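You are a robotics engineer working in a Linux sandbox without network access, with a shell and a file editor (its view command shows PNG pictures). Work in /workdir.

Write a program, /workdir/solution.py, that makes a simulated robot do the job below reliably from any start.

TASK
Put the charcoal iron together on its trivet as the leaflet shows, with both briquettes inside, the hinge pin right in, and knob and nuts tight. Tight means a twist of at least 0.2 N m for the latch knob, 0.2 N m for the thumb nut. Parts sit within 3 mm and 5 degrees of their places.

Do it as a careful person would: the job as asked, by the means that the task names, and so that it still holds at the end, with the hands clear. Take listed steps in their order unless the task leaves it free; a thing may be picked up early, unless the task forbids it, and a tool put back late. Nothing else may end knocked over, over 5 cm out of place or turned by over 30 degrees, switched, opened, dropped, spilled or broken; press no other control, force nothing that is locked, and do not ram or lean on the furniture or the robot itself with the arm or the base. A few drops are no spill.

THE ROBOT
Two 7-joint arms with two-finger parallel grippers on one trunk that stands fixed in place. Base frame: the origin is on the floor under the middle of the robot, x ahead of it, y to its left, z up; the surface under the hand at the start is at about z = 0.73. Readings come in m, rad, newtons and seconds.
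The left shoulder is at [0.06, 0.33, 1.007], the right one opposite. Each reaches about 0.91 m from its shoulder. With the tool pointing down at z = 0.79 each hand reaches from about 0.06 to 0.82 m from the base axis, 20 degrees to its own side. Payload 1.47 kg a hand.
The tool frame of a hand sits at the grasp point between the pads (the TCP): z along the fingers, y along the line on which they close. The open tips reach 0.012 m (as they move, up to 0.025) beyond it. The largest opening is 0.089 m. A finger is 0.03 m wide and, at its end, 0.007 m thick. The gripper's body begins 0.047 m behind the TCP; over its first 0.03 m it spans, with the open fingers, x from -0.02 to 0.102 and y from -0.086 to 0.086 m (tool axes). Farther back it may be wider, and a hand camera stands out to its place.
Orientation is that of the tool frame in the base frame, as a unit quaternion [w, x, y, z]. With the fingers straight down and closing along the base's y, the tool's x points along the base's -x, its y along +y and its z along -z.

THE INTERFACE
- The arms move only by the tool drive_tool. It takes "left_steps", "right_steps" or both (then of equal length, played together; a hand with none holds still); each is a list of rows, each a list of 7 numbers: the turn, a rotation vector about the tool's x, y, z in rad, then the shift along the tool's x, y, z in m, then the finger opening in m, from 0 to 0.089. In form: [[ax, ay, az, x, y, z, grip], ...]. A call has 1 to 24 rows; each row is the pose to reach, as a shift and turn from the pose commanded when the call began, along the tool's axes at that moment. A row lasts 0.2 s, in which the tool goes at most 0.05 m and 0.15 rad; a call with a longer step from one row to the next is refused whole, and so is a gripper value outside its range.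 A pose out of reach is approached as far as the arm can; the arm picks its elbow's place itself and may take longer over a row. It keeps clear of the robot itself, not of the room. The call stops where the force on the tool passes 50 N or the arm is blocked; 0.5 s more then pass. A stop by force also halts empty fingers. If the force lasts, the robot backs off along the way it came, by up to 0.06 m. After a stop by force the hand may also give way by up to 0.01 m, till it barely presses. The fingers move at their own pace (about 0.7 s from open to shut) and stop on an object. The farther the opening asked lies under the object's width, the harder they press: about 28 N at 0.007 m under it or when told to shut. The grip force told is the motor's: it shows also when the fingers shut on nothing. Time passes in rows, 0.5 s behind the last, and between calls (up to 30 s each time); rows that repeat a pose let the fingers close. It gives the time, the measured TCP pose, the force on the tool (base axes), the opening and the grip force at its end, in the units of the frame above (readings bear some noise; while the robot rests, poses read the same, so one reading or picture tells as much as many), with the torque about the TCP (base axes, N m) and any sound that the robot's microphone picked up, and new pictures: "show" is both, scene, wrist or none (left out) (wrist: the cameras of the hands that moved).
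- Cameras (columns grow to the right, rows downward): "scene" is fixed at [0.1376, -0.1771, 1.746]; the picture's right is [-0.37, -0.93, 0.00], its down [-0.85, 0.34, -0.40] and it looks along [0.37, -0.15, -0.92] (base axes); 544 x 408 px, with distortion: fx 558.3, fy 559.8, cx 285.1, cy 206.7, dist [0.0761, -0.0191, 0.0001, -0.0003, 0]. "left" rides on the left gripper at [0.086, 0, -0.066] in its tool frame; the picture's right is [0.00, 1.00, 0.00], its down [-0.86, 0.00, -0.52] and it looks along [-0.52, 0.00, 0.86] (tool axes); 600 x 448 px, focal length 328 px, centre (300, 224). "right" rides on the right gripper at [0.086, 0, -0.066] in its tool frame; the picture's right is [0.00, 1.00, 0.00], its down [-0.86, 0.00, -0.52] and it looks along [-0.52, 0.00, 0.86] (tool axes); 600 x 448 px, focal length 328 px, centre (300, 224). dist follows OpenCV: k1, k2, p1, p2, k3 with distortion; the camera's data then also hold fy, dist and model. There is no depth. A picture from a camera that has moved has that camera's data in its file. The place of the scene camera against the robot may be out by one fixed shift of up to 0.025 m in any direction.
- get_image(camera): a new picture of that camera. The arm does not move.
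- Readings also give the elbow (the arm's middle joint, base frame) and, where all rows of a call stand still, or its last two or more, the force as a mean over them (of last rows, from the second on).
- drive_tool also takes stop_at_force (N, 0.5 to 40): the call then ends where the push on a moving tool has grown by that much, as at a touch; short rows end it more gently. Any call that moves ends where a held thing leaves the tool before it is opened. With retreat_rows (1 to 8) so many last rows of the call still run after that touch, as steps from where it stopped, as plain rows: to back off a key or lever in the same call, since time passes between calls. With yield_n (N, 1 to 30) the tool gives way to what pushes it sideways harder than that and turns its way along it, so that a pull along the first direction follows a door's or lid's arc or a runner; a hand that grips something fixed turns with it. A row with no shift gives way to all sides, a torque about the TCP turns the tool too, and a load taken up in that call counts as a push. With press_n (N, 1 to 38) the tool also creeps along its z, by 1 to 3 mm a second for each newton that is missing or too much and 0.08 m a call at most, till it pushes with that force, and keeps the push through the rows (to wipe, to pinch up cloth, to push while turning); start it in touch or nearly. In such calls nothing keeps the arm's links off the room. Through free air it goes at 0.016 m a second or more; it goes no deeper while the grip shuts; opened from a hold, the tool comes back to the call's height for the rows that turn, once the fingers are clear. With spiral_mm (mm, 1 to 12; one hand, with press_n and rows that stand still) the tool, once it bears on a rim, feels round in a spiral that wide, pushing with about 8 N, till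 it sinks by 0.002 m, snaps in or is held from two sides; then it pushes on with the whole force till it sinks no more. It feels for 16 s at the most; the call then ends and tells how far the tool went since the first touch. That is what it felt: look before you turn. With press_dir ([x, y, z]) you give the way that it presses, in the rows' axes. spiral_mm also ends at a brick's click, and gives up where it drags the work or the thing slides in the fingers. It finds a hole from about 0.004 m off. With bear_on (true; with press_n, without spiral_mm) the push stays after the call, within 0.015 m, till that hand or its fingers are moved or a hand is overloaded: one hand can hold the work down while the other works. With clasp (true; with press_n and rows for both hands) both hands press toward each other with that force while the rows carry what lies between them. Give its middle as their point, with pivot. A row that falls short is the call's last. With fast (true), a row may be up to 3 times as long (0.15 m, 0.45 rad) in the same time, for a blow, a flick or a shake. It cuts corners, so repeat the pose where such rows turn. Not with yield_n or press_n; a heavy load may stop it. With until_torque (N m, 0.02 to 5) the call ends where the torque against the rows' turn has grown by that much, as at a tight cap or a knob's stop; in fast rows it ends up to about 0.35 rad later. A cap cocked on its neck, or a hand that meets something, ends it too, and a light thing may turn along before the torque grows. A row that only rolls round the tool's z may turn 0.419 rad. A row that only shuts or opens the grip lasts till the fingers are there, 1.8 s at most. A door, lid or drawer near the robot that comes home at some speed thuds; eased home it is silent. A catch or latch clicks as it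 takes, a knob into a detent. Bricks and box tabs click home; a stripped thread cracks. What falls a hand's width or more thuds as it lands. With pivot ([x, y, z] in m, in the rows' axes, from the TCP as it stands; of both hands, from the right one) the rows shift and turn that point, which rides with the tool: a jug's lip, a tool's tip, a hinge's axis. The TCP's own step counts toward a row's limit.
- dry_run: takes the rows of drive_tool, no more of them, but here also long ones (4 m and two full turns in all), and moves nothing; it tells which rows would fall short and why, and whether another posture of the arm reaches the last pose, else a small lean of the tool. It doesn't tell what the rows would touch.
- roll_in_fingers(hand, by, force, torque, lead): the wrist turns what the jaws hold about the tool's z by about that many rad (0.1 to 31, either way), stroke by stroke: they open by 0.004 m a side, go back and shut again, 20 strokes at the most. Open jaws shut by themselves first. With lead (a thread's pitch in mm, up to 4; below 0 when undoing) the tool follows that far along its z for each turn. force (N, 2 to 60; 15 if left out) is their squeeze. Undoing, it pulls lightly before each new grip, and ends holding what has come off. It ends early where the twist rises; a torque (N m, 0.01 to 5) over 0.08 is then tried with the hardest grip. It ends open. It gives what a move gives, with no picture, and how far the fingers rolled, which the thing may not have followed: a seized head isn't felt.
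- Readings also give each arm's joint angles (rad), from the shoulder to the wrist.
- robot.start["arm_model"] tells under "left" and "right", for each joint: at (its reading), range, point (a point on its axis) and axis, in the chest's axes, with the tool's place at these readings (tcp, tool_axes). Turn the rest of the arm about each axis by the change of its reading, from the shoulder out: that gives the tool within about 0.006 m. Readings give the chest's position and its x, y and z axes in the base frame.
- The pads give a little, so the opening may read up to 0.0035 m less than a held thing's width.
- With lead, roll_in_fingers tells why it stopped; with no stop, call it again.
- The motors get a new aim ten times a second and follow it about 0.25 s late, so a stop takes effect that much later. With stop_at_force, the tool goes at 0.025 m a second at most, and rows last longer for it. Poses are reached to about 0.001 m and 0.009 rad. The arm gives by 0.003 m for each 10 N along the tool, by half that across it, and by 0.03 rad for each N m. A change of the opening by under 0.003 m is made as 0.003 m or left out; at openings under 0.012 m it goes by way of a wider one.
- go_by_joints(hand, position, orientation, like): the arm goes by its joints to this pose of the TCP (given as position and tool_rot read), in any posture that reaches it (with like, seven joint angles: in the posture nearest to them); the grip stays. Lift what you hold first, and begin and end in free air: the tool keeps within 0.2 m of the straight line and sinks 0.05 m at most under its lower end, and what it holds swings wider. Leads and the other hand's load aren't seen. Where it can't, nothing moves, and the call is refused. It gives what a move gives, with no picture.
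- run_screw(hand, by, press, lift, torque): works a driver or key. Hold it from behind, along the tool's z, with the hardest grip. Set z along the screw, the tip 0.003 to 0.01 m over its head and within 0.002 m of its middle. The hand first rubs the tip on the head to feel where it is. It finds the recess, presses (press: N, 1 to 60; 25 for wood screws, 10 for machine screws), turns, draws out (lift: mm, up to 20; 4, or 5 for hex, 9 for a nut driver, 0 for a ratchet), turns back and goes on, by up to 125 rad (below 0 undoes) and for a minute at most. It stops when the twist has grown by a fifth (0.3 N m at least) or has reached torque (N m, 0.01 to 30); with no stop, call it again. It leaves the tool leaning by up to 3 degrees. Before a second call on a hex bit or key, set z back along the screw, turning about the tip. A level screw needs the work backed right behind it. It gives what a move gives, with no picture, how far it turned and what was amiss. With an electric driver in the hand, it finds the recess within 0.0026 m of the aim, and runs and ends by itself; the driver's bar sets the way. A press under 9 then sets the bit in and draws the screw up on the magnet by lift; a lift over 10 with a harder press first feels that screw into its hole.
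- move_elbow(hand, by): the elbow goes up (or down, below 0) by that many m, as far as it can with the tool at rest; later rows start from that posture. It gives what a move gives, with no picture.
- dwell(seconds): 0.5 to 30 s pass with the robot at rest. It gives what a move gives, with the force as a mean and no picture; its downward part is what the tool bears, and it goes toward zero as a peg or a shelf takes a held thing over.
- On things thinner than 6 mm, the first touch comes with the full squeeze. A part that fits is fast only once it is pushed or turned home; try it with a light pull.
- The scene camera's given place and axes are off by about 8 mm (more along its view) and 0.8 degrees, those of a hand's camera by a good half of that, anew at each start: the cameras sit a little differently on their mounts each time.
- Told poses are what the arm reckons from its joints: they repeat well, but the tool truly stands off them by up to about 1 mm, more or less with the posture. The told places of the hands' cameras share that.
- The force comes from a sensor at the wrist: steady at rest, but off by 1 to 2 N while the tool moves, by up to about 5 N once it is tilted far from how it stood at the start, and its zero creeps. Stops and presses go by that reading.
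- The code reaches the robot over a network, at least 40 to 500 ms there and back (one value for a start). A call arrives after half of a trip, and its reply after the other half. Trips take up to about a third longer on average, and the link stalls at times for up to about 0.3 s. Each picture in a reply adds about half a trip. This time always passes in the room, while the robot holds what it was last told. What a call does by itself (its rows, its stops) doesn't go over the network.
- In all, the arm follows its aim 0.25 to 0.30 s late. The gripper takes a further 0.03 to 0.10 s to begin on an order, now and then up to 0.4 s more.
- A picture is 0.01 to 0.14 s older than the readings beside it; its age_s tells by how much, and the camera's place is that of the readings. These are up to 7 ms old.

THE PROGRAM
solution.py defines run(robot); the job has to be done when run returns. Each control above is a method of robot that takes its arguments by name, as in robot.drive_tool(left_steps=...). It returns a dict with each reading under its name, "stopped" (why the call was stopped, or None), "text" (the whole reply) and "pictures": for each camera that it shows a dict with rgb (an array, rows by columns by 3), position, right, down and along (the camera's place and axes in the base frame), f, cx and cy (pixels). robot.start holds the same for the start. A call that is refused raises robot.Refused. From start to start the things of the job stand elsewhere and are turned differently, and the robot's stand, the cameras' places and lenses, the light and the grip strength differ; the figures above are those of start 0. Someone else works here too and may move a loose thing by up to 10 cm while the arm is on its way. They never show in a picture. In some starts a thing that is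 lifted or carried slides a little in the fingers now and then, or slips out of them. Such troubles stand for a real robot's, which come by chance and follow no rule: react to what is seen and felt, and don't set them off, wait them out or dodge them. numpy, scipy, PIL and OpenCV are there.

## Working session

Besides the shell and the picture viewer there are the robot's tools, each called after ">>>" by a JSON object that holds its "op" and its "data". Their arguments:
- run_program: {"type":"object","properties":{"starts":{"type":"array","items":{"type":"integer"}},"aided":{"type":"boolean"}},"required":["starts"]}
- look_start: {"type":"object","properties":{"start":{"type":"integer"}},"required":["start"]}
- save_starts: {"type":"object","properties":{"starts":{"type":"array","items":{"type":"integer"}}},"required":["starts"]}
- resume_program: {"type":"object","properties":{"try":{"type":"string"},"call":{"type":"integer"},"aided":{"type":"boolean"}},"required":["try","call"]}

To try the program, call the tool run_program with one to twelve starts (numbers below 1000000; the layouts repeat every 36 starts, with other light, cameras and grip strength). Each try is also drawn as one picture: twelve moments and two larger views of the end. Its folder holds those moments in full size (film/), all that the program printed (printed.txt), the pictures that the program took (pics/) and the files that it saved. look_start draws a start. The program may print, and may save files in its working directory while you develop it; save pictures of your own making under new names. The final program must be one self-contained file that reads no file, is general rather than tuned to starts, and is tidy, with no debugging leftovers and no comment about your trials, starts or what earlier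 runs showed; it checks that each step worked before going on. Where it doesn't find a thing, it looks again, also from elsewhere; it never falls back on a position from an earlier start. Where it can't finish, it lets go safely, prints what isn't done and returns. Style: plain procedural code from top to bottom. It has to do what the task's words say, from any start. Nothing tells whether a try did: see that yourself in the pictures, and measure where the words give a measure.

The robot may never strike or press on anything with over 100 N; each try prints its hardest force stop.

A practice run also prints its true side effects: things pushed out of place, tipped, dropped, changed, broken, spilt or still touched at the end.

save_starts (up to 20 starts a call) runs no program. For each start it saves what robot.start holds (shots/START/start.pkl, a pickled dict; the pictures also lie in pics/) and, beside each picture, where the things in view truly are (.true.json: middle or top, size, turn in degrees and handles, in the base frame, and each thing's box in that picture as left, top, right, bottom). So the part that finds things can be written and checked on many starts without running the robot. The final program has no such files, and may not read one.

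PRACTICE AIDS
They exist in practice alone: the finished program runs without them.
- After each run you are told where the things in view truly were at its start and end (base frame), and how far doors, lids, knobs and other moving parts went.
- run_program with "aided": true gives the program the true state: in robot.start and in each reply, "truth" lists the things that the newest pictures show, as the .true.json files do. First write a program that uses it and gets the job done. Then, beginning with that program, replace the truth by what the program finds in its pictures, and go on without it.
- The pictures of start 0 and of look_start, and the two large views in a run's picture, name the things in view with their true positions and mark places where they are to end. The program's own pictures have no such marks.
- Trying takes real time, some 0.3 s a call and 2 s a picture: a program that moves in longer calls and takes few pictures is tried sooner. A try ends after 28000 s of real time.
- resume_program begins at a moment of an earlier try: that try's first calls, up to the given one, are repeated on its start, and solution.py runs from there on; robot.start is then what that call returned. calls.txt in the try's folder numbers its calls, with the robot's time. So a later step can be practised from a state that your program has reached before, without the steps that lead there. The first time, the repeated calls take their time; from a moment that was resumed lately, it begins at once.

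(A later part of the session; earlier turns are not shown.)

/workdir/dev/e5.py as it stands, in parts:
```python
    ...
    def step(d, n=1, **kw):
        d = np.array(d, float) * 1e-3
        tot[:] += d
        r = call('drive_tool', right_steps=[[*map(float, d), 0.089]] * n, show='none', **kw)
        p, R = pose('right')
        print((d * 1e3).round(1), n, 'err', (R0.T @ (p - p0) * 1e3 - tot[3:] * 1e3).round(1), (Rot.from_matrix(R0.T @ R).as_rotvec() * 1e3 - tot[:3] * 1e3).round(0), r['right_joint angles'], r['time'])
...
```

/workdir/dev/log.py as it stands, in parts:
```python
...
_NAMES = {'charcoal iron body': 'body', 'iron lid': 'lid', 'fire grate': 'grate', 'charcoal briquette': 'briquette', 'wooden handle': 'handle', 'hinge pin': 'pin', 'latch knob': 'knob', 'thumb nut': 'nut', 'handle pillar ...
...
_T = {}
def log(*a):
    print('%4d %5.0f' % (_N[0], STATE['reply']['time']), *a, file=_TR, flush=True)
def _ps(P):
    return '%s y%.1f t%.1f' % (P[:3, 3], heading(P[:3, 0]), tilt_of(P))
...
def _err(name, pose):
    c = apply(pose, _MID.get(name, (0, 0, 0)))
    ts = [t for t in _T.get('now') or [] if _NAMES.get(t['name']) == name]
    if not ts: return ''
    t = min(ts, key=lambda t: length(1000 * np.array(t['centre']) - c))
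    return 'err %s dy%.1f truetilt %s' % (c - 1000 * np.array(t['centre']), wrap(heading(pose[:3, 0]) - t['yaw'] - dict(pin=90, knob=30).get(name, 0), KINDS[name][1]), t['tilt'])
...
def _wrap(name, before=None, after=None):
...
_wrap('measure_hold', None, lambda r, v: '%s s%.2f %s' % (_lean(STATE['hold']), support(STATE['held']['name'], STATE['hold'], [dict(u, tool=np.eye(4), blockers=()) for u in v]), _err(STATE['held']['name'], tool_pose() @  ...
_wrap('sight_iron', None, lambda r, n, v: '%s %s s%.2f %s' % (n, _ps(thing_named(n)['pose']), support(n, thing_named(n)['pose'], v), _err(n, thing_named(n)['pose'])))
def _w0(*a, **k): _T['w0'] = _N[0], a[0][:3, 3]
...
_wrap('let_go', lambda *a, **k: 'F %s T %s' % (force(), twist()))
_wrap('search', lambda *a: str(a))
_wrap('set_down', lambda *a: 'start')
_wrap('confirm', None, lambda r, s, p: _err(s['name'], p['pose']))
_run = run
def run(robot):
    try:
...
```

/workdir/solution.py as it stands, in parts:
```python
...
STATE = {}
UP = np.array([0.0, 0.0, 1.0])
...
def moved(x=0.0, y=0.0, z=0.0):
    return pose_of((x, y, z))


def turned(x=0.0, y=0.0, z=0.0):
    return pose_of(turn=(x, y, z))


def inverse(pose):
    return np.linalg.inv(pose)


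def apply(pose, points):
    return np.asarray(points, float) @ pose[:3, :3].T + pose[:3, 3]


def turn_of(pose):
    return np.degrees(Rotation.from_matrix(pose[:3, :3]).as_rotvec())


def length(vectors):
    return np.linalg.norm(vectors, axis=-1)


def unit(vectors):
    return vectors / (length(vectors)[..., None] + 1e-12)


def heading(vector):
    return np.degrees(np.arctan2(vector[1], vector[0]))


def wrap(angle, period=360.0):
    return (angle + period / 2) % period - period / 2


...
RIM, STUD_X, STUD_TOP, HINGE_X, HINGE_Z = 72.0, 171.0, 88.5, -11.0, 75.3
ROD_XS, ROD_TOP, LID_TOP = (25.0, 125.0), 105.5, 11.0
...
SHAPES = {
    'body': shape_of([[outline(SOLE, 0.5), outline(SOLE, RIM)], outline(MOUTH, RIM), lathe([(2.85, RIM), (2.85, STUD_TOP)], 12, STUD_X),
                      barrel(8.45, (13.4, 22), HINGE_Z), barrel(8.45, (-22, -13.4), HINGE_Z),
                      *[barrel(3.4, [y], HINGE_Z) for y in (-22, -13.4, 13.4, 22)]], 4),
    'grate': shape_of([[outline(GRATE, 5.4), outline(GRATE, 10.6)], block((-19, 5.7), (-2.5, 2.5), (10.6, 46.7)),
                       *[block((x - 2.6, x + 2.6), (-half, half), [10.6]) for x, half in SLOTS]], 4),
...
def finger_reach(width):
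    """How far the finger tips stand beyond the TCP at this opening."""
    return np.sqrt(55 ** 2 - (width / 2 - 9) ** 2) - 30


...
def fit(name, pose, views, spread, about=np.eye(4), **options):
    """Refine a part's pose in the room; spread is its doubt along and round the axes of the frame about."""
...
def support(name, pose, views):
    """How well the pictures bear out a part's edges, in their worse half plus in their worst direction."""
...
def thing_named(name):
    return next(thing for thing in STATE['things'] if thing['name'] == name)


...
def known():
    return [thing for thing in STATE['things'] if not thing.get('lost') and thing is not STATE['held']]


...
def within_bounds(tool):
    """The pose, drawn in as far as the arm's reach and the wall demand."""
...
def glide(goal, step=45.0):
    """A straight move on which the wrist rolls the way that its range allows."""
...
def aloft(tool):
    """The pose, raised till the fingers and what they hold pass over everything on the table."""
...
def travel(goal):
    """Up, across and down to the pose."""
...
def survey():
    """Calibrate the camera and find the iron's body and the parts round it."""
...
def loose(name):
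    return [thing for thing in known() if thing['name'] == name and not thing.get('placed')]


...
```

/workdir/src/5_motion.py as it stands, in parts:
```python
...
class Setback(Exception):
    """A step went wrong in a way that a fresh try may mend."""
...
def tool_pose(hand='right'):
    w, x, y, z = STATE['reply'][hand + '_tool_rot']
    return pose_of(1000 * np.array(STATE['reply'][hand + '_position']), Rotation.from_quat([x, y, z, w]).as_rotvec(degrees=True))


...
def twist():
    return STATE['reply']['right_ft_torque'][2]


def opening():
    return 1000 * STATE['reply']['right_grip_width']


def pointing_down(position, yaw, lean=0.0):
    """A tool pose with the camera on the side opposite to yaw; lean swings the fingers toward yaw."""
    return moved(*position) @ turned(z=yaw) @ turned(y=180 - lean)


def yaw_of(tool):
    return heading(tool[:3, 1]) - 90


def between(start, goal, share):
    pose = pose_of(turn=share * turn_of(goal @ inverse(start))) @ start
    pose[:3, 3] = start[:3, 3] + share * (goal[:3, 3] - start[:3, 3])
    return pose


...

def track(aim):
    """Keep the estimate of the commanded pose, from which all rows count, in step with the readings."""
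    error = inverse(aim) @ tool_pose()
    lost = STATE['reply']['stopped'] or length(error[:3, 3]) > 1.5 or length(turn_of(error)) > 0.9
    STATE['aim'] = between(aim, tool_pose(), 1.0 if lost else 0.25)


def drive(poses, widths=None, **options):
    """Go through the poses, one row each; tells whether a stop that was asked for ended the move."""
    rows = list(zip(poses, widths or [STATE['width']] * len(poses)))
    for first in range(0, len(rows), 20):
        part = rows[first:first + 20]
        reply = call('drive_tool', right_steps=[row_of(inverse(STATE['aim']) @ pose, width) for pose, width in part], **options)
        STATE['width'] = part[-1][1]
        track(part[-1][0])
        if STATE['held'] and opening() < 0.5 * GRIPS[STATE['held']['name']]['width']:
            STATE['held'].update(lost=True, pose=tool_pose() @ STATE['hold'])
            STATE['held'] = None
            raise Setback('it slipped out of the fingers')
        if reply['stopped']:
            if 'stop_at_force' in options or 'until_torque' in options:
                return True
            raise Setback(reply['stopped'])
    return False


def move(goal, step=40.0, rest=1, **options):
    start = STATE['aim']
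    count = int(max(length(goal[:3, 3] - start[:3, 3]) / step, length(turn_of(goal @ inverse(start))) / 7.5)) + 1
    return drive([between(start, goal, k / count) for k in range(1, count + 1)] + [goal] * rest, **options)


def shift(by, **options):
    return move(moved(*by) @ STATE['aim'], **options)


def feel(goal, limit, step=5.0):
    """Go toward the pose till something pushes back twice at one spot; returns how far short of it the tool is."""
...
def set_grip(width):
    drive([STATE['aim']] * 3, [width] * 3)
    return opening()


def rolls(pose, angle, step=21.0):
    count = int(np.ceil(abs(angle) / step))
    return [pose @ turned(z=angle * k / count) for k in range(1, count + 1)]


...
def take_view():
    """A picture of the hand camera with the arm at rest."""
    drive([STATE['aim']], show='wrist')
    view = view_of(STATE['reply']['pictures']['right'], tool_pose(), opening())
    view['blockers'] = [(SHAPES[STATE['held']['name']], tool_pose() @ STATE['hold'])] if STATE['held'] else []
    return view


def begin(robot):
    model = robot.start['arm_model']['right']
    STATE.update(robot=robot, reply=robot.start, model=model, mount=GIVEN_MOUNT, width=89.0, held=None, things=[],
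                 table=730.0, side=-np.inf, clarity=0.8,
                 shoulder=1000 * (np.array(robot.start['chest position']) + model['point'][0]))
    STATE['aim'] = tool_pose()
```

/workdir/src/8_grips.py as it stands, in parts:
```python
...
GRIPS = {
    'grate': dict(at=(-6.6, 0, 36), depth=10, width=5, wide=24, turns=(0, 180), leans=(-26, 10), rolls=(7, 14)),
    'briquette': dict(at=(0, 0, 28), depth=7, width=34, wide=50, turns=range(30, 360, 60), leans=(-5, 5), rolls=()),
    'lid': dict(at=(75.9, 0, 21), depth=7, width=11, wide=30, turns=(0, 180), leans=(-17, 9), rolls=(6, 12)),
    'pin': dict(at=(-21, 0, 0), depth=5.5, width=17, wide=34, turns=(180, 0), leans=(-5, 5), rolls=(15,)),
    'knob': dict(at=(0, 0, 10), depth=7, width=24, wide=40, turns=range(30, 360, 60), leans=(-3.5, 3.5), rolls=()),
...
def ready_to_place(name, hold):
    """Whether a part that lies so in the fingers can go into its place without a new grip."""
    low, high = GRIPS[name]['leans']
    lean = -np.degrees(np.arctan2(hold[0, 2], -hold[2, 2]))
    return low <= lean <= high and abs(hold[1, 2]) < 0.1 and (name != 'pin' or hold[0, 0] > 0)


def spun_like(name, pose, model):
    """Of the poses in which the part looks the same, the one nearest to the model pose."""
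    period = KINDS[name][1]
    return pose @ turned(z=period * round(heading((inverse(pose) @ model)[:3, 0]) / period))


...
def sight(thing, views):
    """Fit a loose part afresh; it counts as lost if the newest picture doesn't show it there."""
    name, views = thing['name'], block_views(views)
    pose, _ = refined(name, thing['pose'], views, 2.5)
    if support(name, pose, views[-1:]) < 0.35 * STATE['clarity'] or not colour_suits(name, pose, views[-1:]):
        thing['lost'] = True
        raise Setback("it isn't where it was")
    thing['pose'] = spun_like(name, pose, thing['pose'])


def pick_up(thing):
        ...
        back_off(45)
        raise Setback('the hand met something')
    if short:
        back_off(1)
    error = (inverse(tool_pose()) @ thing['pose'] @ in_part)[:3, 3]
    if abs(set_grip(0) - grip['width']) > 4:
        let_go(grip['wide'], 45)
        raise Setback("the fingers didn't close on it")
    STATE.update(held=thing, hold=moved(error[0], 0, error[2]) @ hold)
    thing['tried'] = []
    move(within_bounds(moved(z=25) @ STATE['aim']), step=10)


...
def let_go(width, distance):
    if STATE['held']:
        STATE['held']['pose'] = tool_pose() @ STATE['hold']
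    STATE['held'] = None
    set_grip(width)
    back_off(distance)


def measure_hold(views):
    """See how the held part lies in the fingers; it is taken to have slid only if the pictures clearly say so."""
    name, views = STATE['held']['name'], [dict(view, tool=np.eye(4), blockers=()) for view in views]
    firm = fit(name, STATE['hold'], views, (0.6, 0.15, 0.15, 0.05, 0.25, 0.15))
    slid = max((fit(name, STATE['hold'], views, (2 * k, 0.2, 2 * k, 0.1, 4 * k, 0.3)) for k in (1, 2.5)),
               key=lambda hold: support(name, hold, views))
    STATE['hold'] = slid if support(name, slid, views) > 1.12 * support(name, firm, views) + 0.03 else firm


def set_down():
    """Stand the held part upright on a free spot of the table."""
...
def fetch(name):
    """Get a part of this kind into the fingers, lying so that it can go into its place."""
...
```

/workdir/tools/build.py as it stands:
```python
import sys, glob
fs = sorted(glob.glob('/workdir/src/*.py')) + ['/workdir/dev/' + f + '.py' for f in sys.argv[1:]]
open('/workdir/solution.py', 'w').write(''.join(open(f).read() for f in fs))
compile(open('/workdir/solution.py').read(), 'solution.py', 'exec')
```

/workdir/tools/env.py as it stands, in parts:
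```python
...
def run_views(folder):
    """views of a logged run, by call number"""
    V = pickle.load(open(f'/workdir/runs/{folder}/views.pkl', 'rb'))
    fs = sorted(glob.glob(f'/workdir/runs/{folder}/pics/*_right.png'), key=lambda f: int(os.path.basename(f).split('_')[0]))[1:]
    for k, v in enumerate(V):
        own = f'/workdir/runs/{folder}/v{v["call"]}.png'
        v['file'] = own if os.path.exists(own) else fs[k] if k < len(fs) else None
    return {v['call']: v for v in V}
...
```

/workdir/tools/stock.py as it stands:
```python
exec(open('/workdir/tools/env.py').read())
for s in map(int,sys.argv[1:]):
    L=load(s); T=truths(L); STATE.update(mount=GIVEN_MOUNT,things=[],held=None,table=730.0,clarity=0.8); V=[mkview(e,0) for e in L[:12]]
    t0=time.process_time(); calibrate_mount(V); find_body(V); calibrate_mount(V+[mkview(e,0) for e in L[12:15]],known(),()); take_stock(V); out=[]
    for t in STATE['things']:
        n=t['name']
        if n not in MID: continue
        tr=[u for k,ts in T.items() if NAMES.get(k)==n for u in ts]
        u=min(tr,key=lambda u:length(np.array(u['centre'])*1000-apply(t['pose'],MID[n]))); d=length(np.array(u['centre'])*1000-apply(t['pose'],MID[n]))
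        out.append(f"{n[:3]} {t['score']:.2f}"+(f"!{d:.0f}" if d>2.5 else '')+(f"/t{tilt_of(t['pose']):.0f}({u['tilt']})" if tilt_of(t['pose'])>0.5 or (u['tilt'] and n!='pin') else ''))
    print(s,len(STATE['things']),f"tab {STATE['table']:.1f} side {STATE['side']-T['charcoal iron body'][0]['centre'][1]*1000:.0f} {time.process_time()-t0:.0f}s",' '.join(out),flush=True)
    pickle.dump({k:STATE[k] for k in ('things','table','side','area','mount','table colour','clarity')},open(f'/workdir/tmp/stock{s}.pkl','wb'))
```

```bash
cd /workdir && python3 - <<'EOF'
def sub(p, a, b):
    s = open(p).read(); assert s.count(a) == 1, (p, a, s.count(a)); open(p, 'w').write(s.replace(a, b))
M='/workdir/src/5_motion.py'; G='/workdir/src/8_grips.py'
sub(M, '''def track(aim):
    """Keep the estimate of the commanded pose, from which all rows count, in step with the readings."""
    error = inverse(aim) @ tool_pose()
    lost = STATE['reply']['stopped'] or length(error[:3, 3]) > 1.5 or length(turn_of(error)) > 0.9
    STATE['aim'] = between(aim, tool_pose(), 1.0 if lost else 0.25)


def drive(poses, widths=None, **options):
    """Go through the poses, one row each; tells whether a stop that was asked for ended the move."""
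''', '''def track(aim, anchored):
    """Keep the estimate of the commanded pose, from which all rows count, in step with the readings."""
    error = inverse(aim) @ tool_pose()
    astray = length(error[:3, 3]) > 1.5 or length(turn_of(error)) > 0.9
    STATE['aim'] = between(aim, tool_pose(), 1.0 if STATE['reply']['stopped'] else 0.0 if anchored else 1.0 if astray else 0.25)


def drive(poses, widths=None, anchored=False, **options):
    """Go through the poses, one row each; tells whether a stop that was asked for ended the move.

    anchored says that the fingers hold something fixed, which draws the tool off its commanded pose.
    """
''')
sub(M, "        track(part[-1][0])\n", "        track(part[-1][0], anchored)\n")
sub(G, "< 0.35 * STATE['clarity'] or", "< 0.3 * thing['score'] or")
sub(G, "STATE.update(held=thing, hold=moved(error[0], 0, error[2]) @ hold)", "hold = moved(error[0], 0, error[2]) @ hold\n    STATE.update(held=thing, hold=hold, gripped=hold)")
sub(G, '''    firm = fit(name, STATE['hold'], views, (0.6, 0.15, 0.15, 0.05, 0.25, 0.15))
''', '''    firm = fit(name, STATE['gripped'], views, (0.6, 0.15, 0.15, 0.05, 0.25, 0.15))
''')
sub(G, '''    STATE['hold'] = slid if support(name, slid, views) > 1.12 * support(name, firm, views) + 0.03 else firm
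''', '''    if support(name, slid, views) > 1.12 * support(name, firm, views) + 0.03:
        STATE['gripped'] = firm = slid
    change, STATE['hold'] = apply(firm, SHAPES[name]['points']) - apply(STATE['hold'], SHAPES[name]['points']), firm
    return length(change).max()
''')
sub(G, '''"""See how the held part lies in the fingers; it is taken to have slid only if the pictures clearly say so."""''',
 '''"""See how the held part lies in the fingers, and return by how much that has changed.

    The part is taken to have slid only if the pictures clearly say so.
    """''')
EOF
cat > src/9_job.py <<'EOF'


# ------------------------------------------------------------------ putting parts in their places

SNUG, TIGHT, FIRM = 0.2, 0.23, 0.3


def seat_of(step):
    return thing_named(step['base'])['pose'] @ step['seat']


def yaw_for(step):
    return heading(thing_named(step['base'])['pose'][:3, 0]) + step['yaw']


def tool_at(step, rise=0.0):
    """The tool pose at which the held part stands that far over its place."""
    wanted = pointing_down((0, 0, 0), yaw_for(step)) @ STATE['hold']
    return moved(z=rise) @ spun_like(step['name'], seat_of(step), wanted) @ inverse(STATE['hold'])


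def sight_iron(name, views):
    """Fit the body or the lid afresh, with whatever else stands in the pictures' way."""
    thing = thing_named(name)
    others = [(SHAPES[other['name']], other['pose']) for other in known() if other.get('placed') and other is not thing]
    views = [dict(view, blockers=view['blockers'] + others) for view in views]
    pose = fit(name, thing['pose'], views, (1.5, 1.5, 0.4, 0.01, 0.01, 0.7))
    score = support(name, pose, views)
    if score > 0.15 * STATE['clarity']:
        change = pose @ inverse(thing['pose'])
        for other in known():
            if other.get('placed') or other['name'] in ('body', 'trivet'):
                other['pose'] = change @ other['pose']
    return score


def hover(step, start):
    """Bring the held part to where its way in starts, measuring the iron and the hold on the way."""
    for _ in range(3):
        views = []
        for side in (55, -55):
            travel(aloft(start()) @ moved(y=side))
            views.append(take_view())
        measure_hold(views)
        sight_iron(step['base'], views)
        if not ready_to_place(step['name'], STATE['hold']):
            raise Setback('it has slid in the fingers')
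        travel(moved(z=10) @ start())
        views.append(take_view())
        sight_iron(step['base'], views)
        if measure_hold(views[-1:]) < 2:
            return


def work_in(start, goal, limit, row, pitch, tries, slack=0.8):
    """Feel the held part along a line, trying a spiral of offsets wherever it catches; returns how far short it stays."""
    way, whole = unit(goal[:3, 3] - start[:3, 3]), length(goal[:3, 3] - start[:3, 3])
    across = unit(np.cross(way, (0.3, 0.5, 0.8)))
    centre, best, count = np.zeros(3), 0.0, 0
    while count < tries:
        offset = centre + pitch * np.sqrt(count) * (np.cos(2.4 * count) * across + np.sin(2.4 * count) * np.cross(way, across))
        move(moved(*offset + max(best - 2.5, 0) * way) @ start)
        stopped = move(moved(*offset) @ goal, step=row, stop_at_force=limit)
        gone = (tool_pose()[:3, 3] - start[:3, 3]) @ way
        if not stopped or gone > whole - slack:
            return 0.0
        if gone > best + 2:
            centre, count = offset, 0
        best, count = max(best, gone), count + 1
        shift((max(best - 2.5, 0) - gone) * way, rest=0)
    return whole - best


def find_hole(step, depth):
    """Get the held part over the end of its stud or rod and that far down it."""
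    hover(step, lambda: tool_at(step, step['entry']))
    if work_in(tool_at(step, step['entry'] + 3), tool_at(step, step['entry'] - depth), 1.2, 0.4, 0.5, 22):
        raise Setback("its hole wasn't found")


def lower(step, limit, row, tries):
    """Let the held part down from where it is; returns how far over its place it stays."""
    goal = moved(z=tool_at(step, -3)[2, 3] - STATE['aim'][2, 3]) @ STATE['aim']
    work_in(STATE['aim'], goal, limit, row, 0.3, tries, slack=4.8)
    feel(moved(z=goal[2, 3] - STATE['aim'][2, 3]) @ STATE['aim'], min(limit, 3), 0.8)
    return tool_pose()[2, 3] - tool_at(step)[2, 3]


def lay_inside(step):
    hover(step, lambda: tool_at(step, step['entry']))
    move(tool_at(step, step['entry']))
    if lower(step, 3, 2, 9) > 5:
        raise Setback("it doesn't go down")
    let_go(step['release'], 10)


def close_lid(step):
    find_hole(step, 5)
    if lower(step, 2.5, 0.8, 9) > 2.5:
        raise Setback("it doesn't go down")
    let_go(step['release'], 10)


def slip_on(step):
    find_hole(step, 5)
    lower(step, 7, 2.5, 4)
    let_go(step['release'], 10)


def push_pin(step):
    """Start the pin through the lugs, then push it home by its head with the shut fingers."""
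    def drawn_back(distance):
        return moved(*-distance * along) @ tool_at(step)

    along = seat_of(step)[:3, 0]
    hover(step, lambda: drawn_back(54))
    front = 16 - STATE['hold'][0, 3]
    if work_in(drawn_back(52), drawn_back(27 + front), 2.5, 0.8, 0.6, 14) > 8:
        move(drawn_back(56), step=3)
        raise Setback("it doesn't go into the lugs")
    pin, STATE['held'] = STATE['held'], None
    pin['pose'] = tool_pose() @ STATE['hold']
    set_grip(GRIPS['pin']['width'] + 5)
    seat = seat_of(step)
    home = seat @ pointing_down((-18 - 15.7, 0, finger_reach(0) - 5), 180)
    behind = moved(*((pin['pose'] - seat)[:3, 3] @ along - 5) * along) @ home
    shift((behind - STATE['aim'])[:3, 3] @ along * along, step=8)
    set_grip(0)
    move(behind)
    short = 0.0
    for limit in (2.5, 4.0):
        short = feel(moved(*2.5 * along) @ home, limit, 0.7)
    shift(-8 * along)
    pin['pose'] = moved(*(2.5 - short) * along) @ seat
    if short > 5:
        raise Setback("it doesn't go home")


def turn_home(step, rest_twist):
    """Turn the gripped knob or nut to the end of a stroke, slowly once it is snug; returns the twists read at rest."""
    def left():
        return wrap(yaw_of(STATE['aim']) - yaw_for(step)) + step['stroke']

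    poses, twists = rolls(STATE['aim'], left()), []
    if drive(poses + poses[-1:], anchored=True, until_torque=SNUG):
        while left() > -10 and max(twists, default=0) < FIRM:
            drive([STATE['aim'] @ turned(z=3)] * 3, anchored=True)
            twists.append(twist() - rest_twist)
    return twists


def screw_on(step):
    """Start a knob or nut on its thread, then run it down and tighten it in strokes."""
    find_hole(step, 4.2)
    rest_twist, twists = twist(), []
    feel(moved(z=-6) @ STATE['aim'], 3, 0.4)
    axis = (tool_pose() @ STATE['hold'])[:2, 3]
    STATE['held']['pose'], STATE['held'] = seat_of(step), None
    shift(-0.8 * UP, anchored=True)
    for _ in range(10 * 360 // step['stroke']):
        before = tool_pose()
        twists += turn_home(step, rest_twist)
        if max(twists, default=0) > (TIGHT if len(twists) > 20 else FIRM):
            return let_go(step['release'], 10)
        swing = turned(z=yaw_of(tool_pose()) - yaw_of(before))[:2, :2]
        axis += 0.3 * (np.linalg.solve(np.eye(2) - swing, tool_pose()[:2, 3] - swing @ before[:2, 3]) - axis)
        grip = pointing_down((*axis, seat_of(step)[2, 3] + 3 + finger_reach(opening())), yaw_of(STATE['aim']) + step['stroke'])
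        poses = [STATE['aim']] + rolls(STATE['aim'], -step['stroke']) + [grip]
        drive(poses, [step['release']] * len(poses))
        rest_twist = twist()
        drive([grip, moved(z=-0.6) @ grip], [0, 0], anchored=True)
        if opening() < 0.8 * GRIPS[step['name']]['width']:
            break
    let_go(step['release'], 10)
    raise Setback("it doesn't come tight")


def confirm(step, part):
    """Feel with the finger tips that the part sits in its place, pressing it down if it hangs."""
    x, top, width = step['top']
    seat = spun_like(step['name'], seat_of(step), part['pose'])
    spot = apply(seat, (x, 0, top))
    touch = pointing_down(spot + finger_reach(width) * UP, yaw_of(STATE['aim']))
    excess = max(part['pose'][2, 3] - seat[2, 3], 0)
    shift(max(touch[2, 3] + excess + 8 - STATE['aim'][2, 3], 0) * UP, step=15)
    drive([moved(z=excess + 8) @ touch] * 2, [width] * 2)
    short = feel(moved(z=-5) @ touch, step.get('press', 3), 2.5 if excess > 5 else 1)
    shift(15 * UP)
    part.update(pose=moved(z=short - 5) @ seat, placed=abs(short - 5) < 2.5, lost=not short)
    if not part['placed']:
        raise Setback("it doesn't sit in its place")
    part['pose'] = seat
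    return short - 5


STEPS = [
    dict(name='grate', way=lay_inside, base='body', seat=moved(80.4, 0, 12), yaw=180, entry=64, release=16, top=(-6.6, 47.5, 0)),
    *[dict(name='briquette', way=lay_inside, base='body', seat=moved(x, 0, 23), yaw=210, entry=52, release=39, top=(0, 36, 0)) for x in (32, 114)],
    dict(name='lid', way=close_lid, base='body', seat=moved(0, 0, 66), yaw=0, entry=16, release=28, top=(75.9, 29, 0), press=5),
    dict(name='pin', way=push_pin, base='body', seat=moved(HINGE_X, -22.5, HINGE_Z) @ turned(z=90), yaw=270, top=(-18, 8, 0), press=2),
    dict(name='knob', way=screw_on, base='body', seat=moved(STUD_X, 0, 77), yaw=210, entry=11.5, release=36, stroke=60, top=(0, 31, 0)),
    *[dict(name='pillar', way=slip_on, base='lid', seat=moved(x, 0, LID_TOP), yaw=270, entry=94.5, release=30, top=(0, 56, 11), press=6) for x in ROD_XS],
    dict(name='handle', way=slip_on, base='lid', seat=moved(75, 0, 67), yaw=180, entry=38.5, release=40, top=(0, 26, 0), press=8),
    *[dict(name='nut', way=screw_on, base='lid', seat=moved(x, 0, 93), yaw=330, entry=12.5, release=38, stroke=120, top=(0, 14, 11)) for x in ROD_XS],
]


def carry_out(step):
    for _ in range(8):
        try:
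            fetch(step['name'])
            part = STATE['held']
            step['way'](step)
            confirm(step, part)
            return True
        except Setback as setback:
            print(f"{step['name']}: {setback}")
    return False


def withdraw():
    """Put down what the hand still holds and lift the hand clear."""
    try:
        if STATE['held']:
            set_down()
        glide(aloft(STATE['aim']))
    except Setback as setback:
        print(f'withdrawing the hand: {setback}')


def run(robot):
    begin(robot)
    left = list(STEPS)
    try:
        survey()
        while left and carry_out(left[0]):
            left.pop(0)
    except Setback as setback:
        print(setback)
    withdraw()
    print('not done: ' + ', '.join(step['name'] for step in left) if left else 'done')
EOF
python3 - <<'EOF'
def sub(p, a, b):
    s = open(p).read(); assert s.count(a) == 1, (p, a, s.count(a)); open(p, 'w').write(s.replace(a, b))
L='/workdir/dev/log.py'
sub(L, "_wrap('confirm', None, lambda r, s, p: _err(s['name'], p['pose']))", "_wrap('confirm', None, lambda r, s, p: '%.1f' % r)\n_wrap('turn_home', None, lambda r, *a: r and 'yaw %.0f %s' % (yaw_of(tool_pose()) % 360, ' '.join('%.2f' % t for t in r)))\n_wrap('screw_on', None, lambda r, s: 'strokes done')")
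sub(L, "lambda r, n, v: '%s %s s%.2f %s' % (n, _ps(thing_named(n)['pose']), support(n, thing_named(n)['pose'], v), _err", "lambda r, n, v: '%s %s s%.2f %s' % (n, _ps(thing_named(n)['pose']), r, _err")
sub(L, "'search', lambda *a: str(a))", "'search', lambda *a: str(a), lambda r, n: ' '.join('%s %s s%.2f' % (n, _ps(t['pose']), t['score']) for t in loose(n)))")
EOF
cat > dev/undo.py <<'EOF'


# ---- dev: twist against true turn, and the twist that undoes the last nut
def _yaw(name, near):
    ts = [t for t in _T.get('now') or [] if _NAMES.get(t['name']) == name]
    return ts and min(ts, key=lambda t: length(1000 * np.array(t['centre']) - near))['yaw']
_drive = drive
def drive(poses, widths=None, anchored=False, **o):
    slow = sys._getframe(1).f_code.co_name == 'turn_home' and 'until_torque' not in o
    r = _drive(poses, widths, anchored, **(dict(o, show='wrist') if slow else o))
    if slow: log('   slow tool %.1f twist %.2f w%.1f' % (yaw_of(tool_pose()) % 360, twist(), opening()), _yaw('nut' if tool_pose()[2, 3] > 900 else 'knob', tool_pose()[:3, 3]))
    return r
_withdraw = withdraw
def withdraw():
    _withdraw()
    if sum(bool(t.get('placed')) for t in STATE['things']) == 11:
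        s = STEPS[-1]
        STATE['width'] = 40
        grip = pointing_down(apply(seat_of(s), (0, 0, 3 + finger_reach(26))), 150)
        travel(moved(z=25) @ grip); move(grip, step=8); log('undo rest', twist()); set_grip(0)
        for k in range(14):
            _drive([STATE['aim'] @ turned(z=-1.5)] * 3, None, True, show='wrist')
            log('   undo tool %.1f twist %.2f w%.1f' % (yaw_of(tool_pose()) % 360, twist(), opening()), _yaw('nut', tool_pose()[:3, 3]))
        let_go(40, 50)
EOF
python3 tools/build.py log undo; python3 -m pyflakes solution.py 2>&1 | head
```

```text
python3.13: No module named pyflakes
```

```bash
cd /workdir && python3 - <<'EOF'
def sub(p, a, b):
    s = open(p).read(); assert s.count(a) == 1, (p, a, s.count(a)); open(p, 'w').write(s.replace(a, b))
J='/workdir/src/9_job.py'; G='/workdir/src/8_grips.py'
sub(J, '''def turn_home(step, rest_twist):
    """Turn the gripped knob or nut to the end of a stroke, slowly once it is snug; returns the twists read at rest."""
''', '''def tight(twists):
    """Whether the twists read show that it is firm, or else tight and turned on till the fingers slip."""
    return max(twists, default=0) > (TIGHT if len(twists) > 20 else FIRM)


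def turn_home(step, rest_twist, twists):
    """Turn the gripped knob or nut to the end of a stroke; once it is snug, go by small steps and note the twist at each."""
''')
sub(J, "poses, twists = rolls(STATE['aim'], left()), []", "poses = rolls(STATE['aim'], left())")
sub(J, "max(twists, default=0) < FIRM:", "not tight(twists):")
sub(J, "            twists.append(twist() - rest_twist)\n    return twists\n", "            twists.append(twist() - rest_twist)\n")
sub(J, """        twists += turn_home(step, rest_twist)
        if max(twists, default=0) > (TIGHT if len(twists) > 20 else FIRM):
""", """        turn_home(step, rest_twist, twists)
        if tight(twists):
""")
sub(J, "drive([grip, moved(z=-0.6) @ grip], [0, 0], anchored=True)", "drive([STATE['aim'], moved(z=-0.6) @ STATE['aim']], [0, 0], anchored=True)")
sub(J, "    drive([moved(z=excess + 8) @ touch] * 2, [width] * 2)\n", "    STATE['width'] = width\n    move(moved(z=excess + 8) @ touch, rest=2)\n")
sub(G, "    move(within_bounds(moved(z=25) @ STATE['aim']), step=10)\n", """    if feel(within_bounds(moved(z=20) @ STATE['aim']), 15):
        let_go(grip['wide'], 45)
        raise Setback("it doesn't lift")
""")
sub('/workdir/dev/log.py', "lambda r, *a: r and 'yaw %.0f %s' % (yaw_of(tool_pose()) % 360, ' '.join('%.2f' % t for t in r)))", "lambda r, s, t0, ts: ts and 'yaw %.0f rest %.2f: %s' % (yaw_of(tool_pose()) % 360, t0, ' '.join('%.2f' % t for t in ts)))")
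EOF
cat tools/st.sh; sed -i 's/^/ /;s/^ //' tools/stock.py; /usr/bin/time -v python3 tools/stock.py 0 2>&1 | grep -E "Maximum res|Elapsed"; python3 - <<'EOF'
import resource, subprocess
subprocess.run('python3 /workdir/tools/stock.py 0', shell=True, capture_output=True)
print(resource.getrusage(resource.RUSAGE_CHILDREN).ru_maxrss/1e3, 'MB')
EOF
free -m; cat /sys/fs/cgroup/memory.max 2>/dev/null; ls -l --time-style=full-iso runs/022_start*/solution.py runs/022_start*/log.pkl | awk '{print $7,$9}' | cut -c1-8,19- | sort | tr '\n' ' '
```

```text
export OMP_NUM_THREADS=1 OPENBLAS_NUM_THREADS=1; (python3 tools/stock.py 0 1 2 3 4 5 > tmp/o1 2>&1 & python3 tools/stock.py 6 7 8 9 10 11 > tmp/o2 2>&1; wait); cat tmp/o1 tmp/o2
357.412 MB
               total        used        free      shared  buff/cache   available
Mem:            3984         414        3499          13         291        3569
Swap:              0           0           0
18:58:01 runs/022_start0/solution.py 18:58:01 runs/022_start1/solution.py 18:58:01 runs/022_start11/solution.py 18:58:01 runs/022_start6/solution.py 18:58:11 runs/022_start2/solution.py 18:58:12 runs/022_start5/solution.py 18:58:12 runs/022_start7/solution.py 18:58:12 runs/022_start8/solution.py 18:58:24 runs/022_start9/solution.py 18:58:25 runs/022_start4/solution.py 18:58:26 runs/022_start10/solution.py 18:58:26 runs/022_start3/solution.py 18:59:13 runs/022_start0/log.pkl 18:59:14 runs/022_start6/log.pkl 18:59:15 runs/022_start11/log.pkl 18:59:23 runs/022_start5/log.pkl 18:59:24 runs/022_start8/log.pkl 18:59:25 runs/022_start2/log.pkl 18:59:28 runs/022_start9/log.pkl 18:59:30 runs/022_start3/log.pkl 18:59:31 runs/022_start1/log.pkl 18:59:35 runs/022_start4/log.pkl 18:59:36 runs/022_start10/log.pkl 18:59:39 runs/022_start7/log.pkl 
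```

```bash
cd /workdir && python3 - <<'EOF'
p='/workdir/dev/log.py'; s=open(p).read()
s=s.replace("_run = run\n", '''import fcntl
cv2.setNumThreads(1)
def _locked(name):
    f = globals()[name]
    def w(*a, **k):
        if _T.get('lock'): return f(*a, **k)
        _T['lock'] = True
        with open('/tmp/heavy%d.lock' % (os.getpid() % 3), 'w') as h:
            fcntl.flock(h, fcntl.LOCK_EX)
            try: return f(*a, **k)
            finally: _T['lock'] = False
    globals()[name] = w
for _n in ('find_body', 'take_stock', 'find_lacking'): _locked(_n)
_run = run
''')
open(p,'w').write(s)
EOF
python3 tools/build.py log undo
```

```text
(no output)
```

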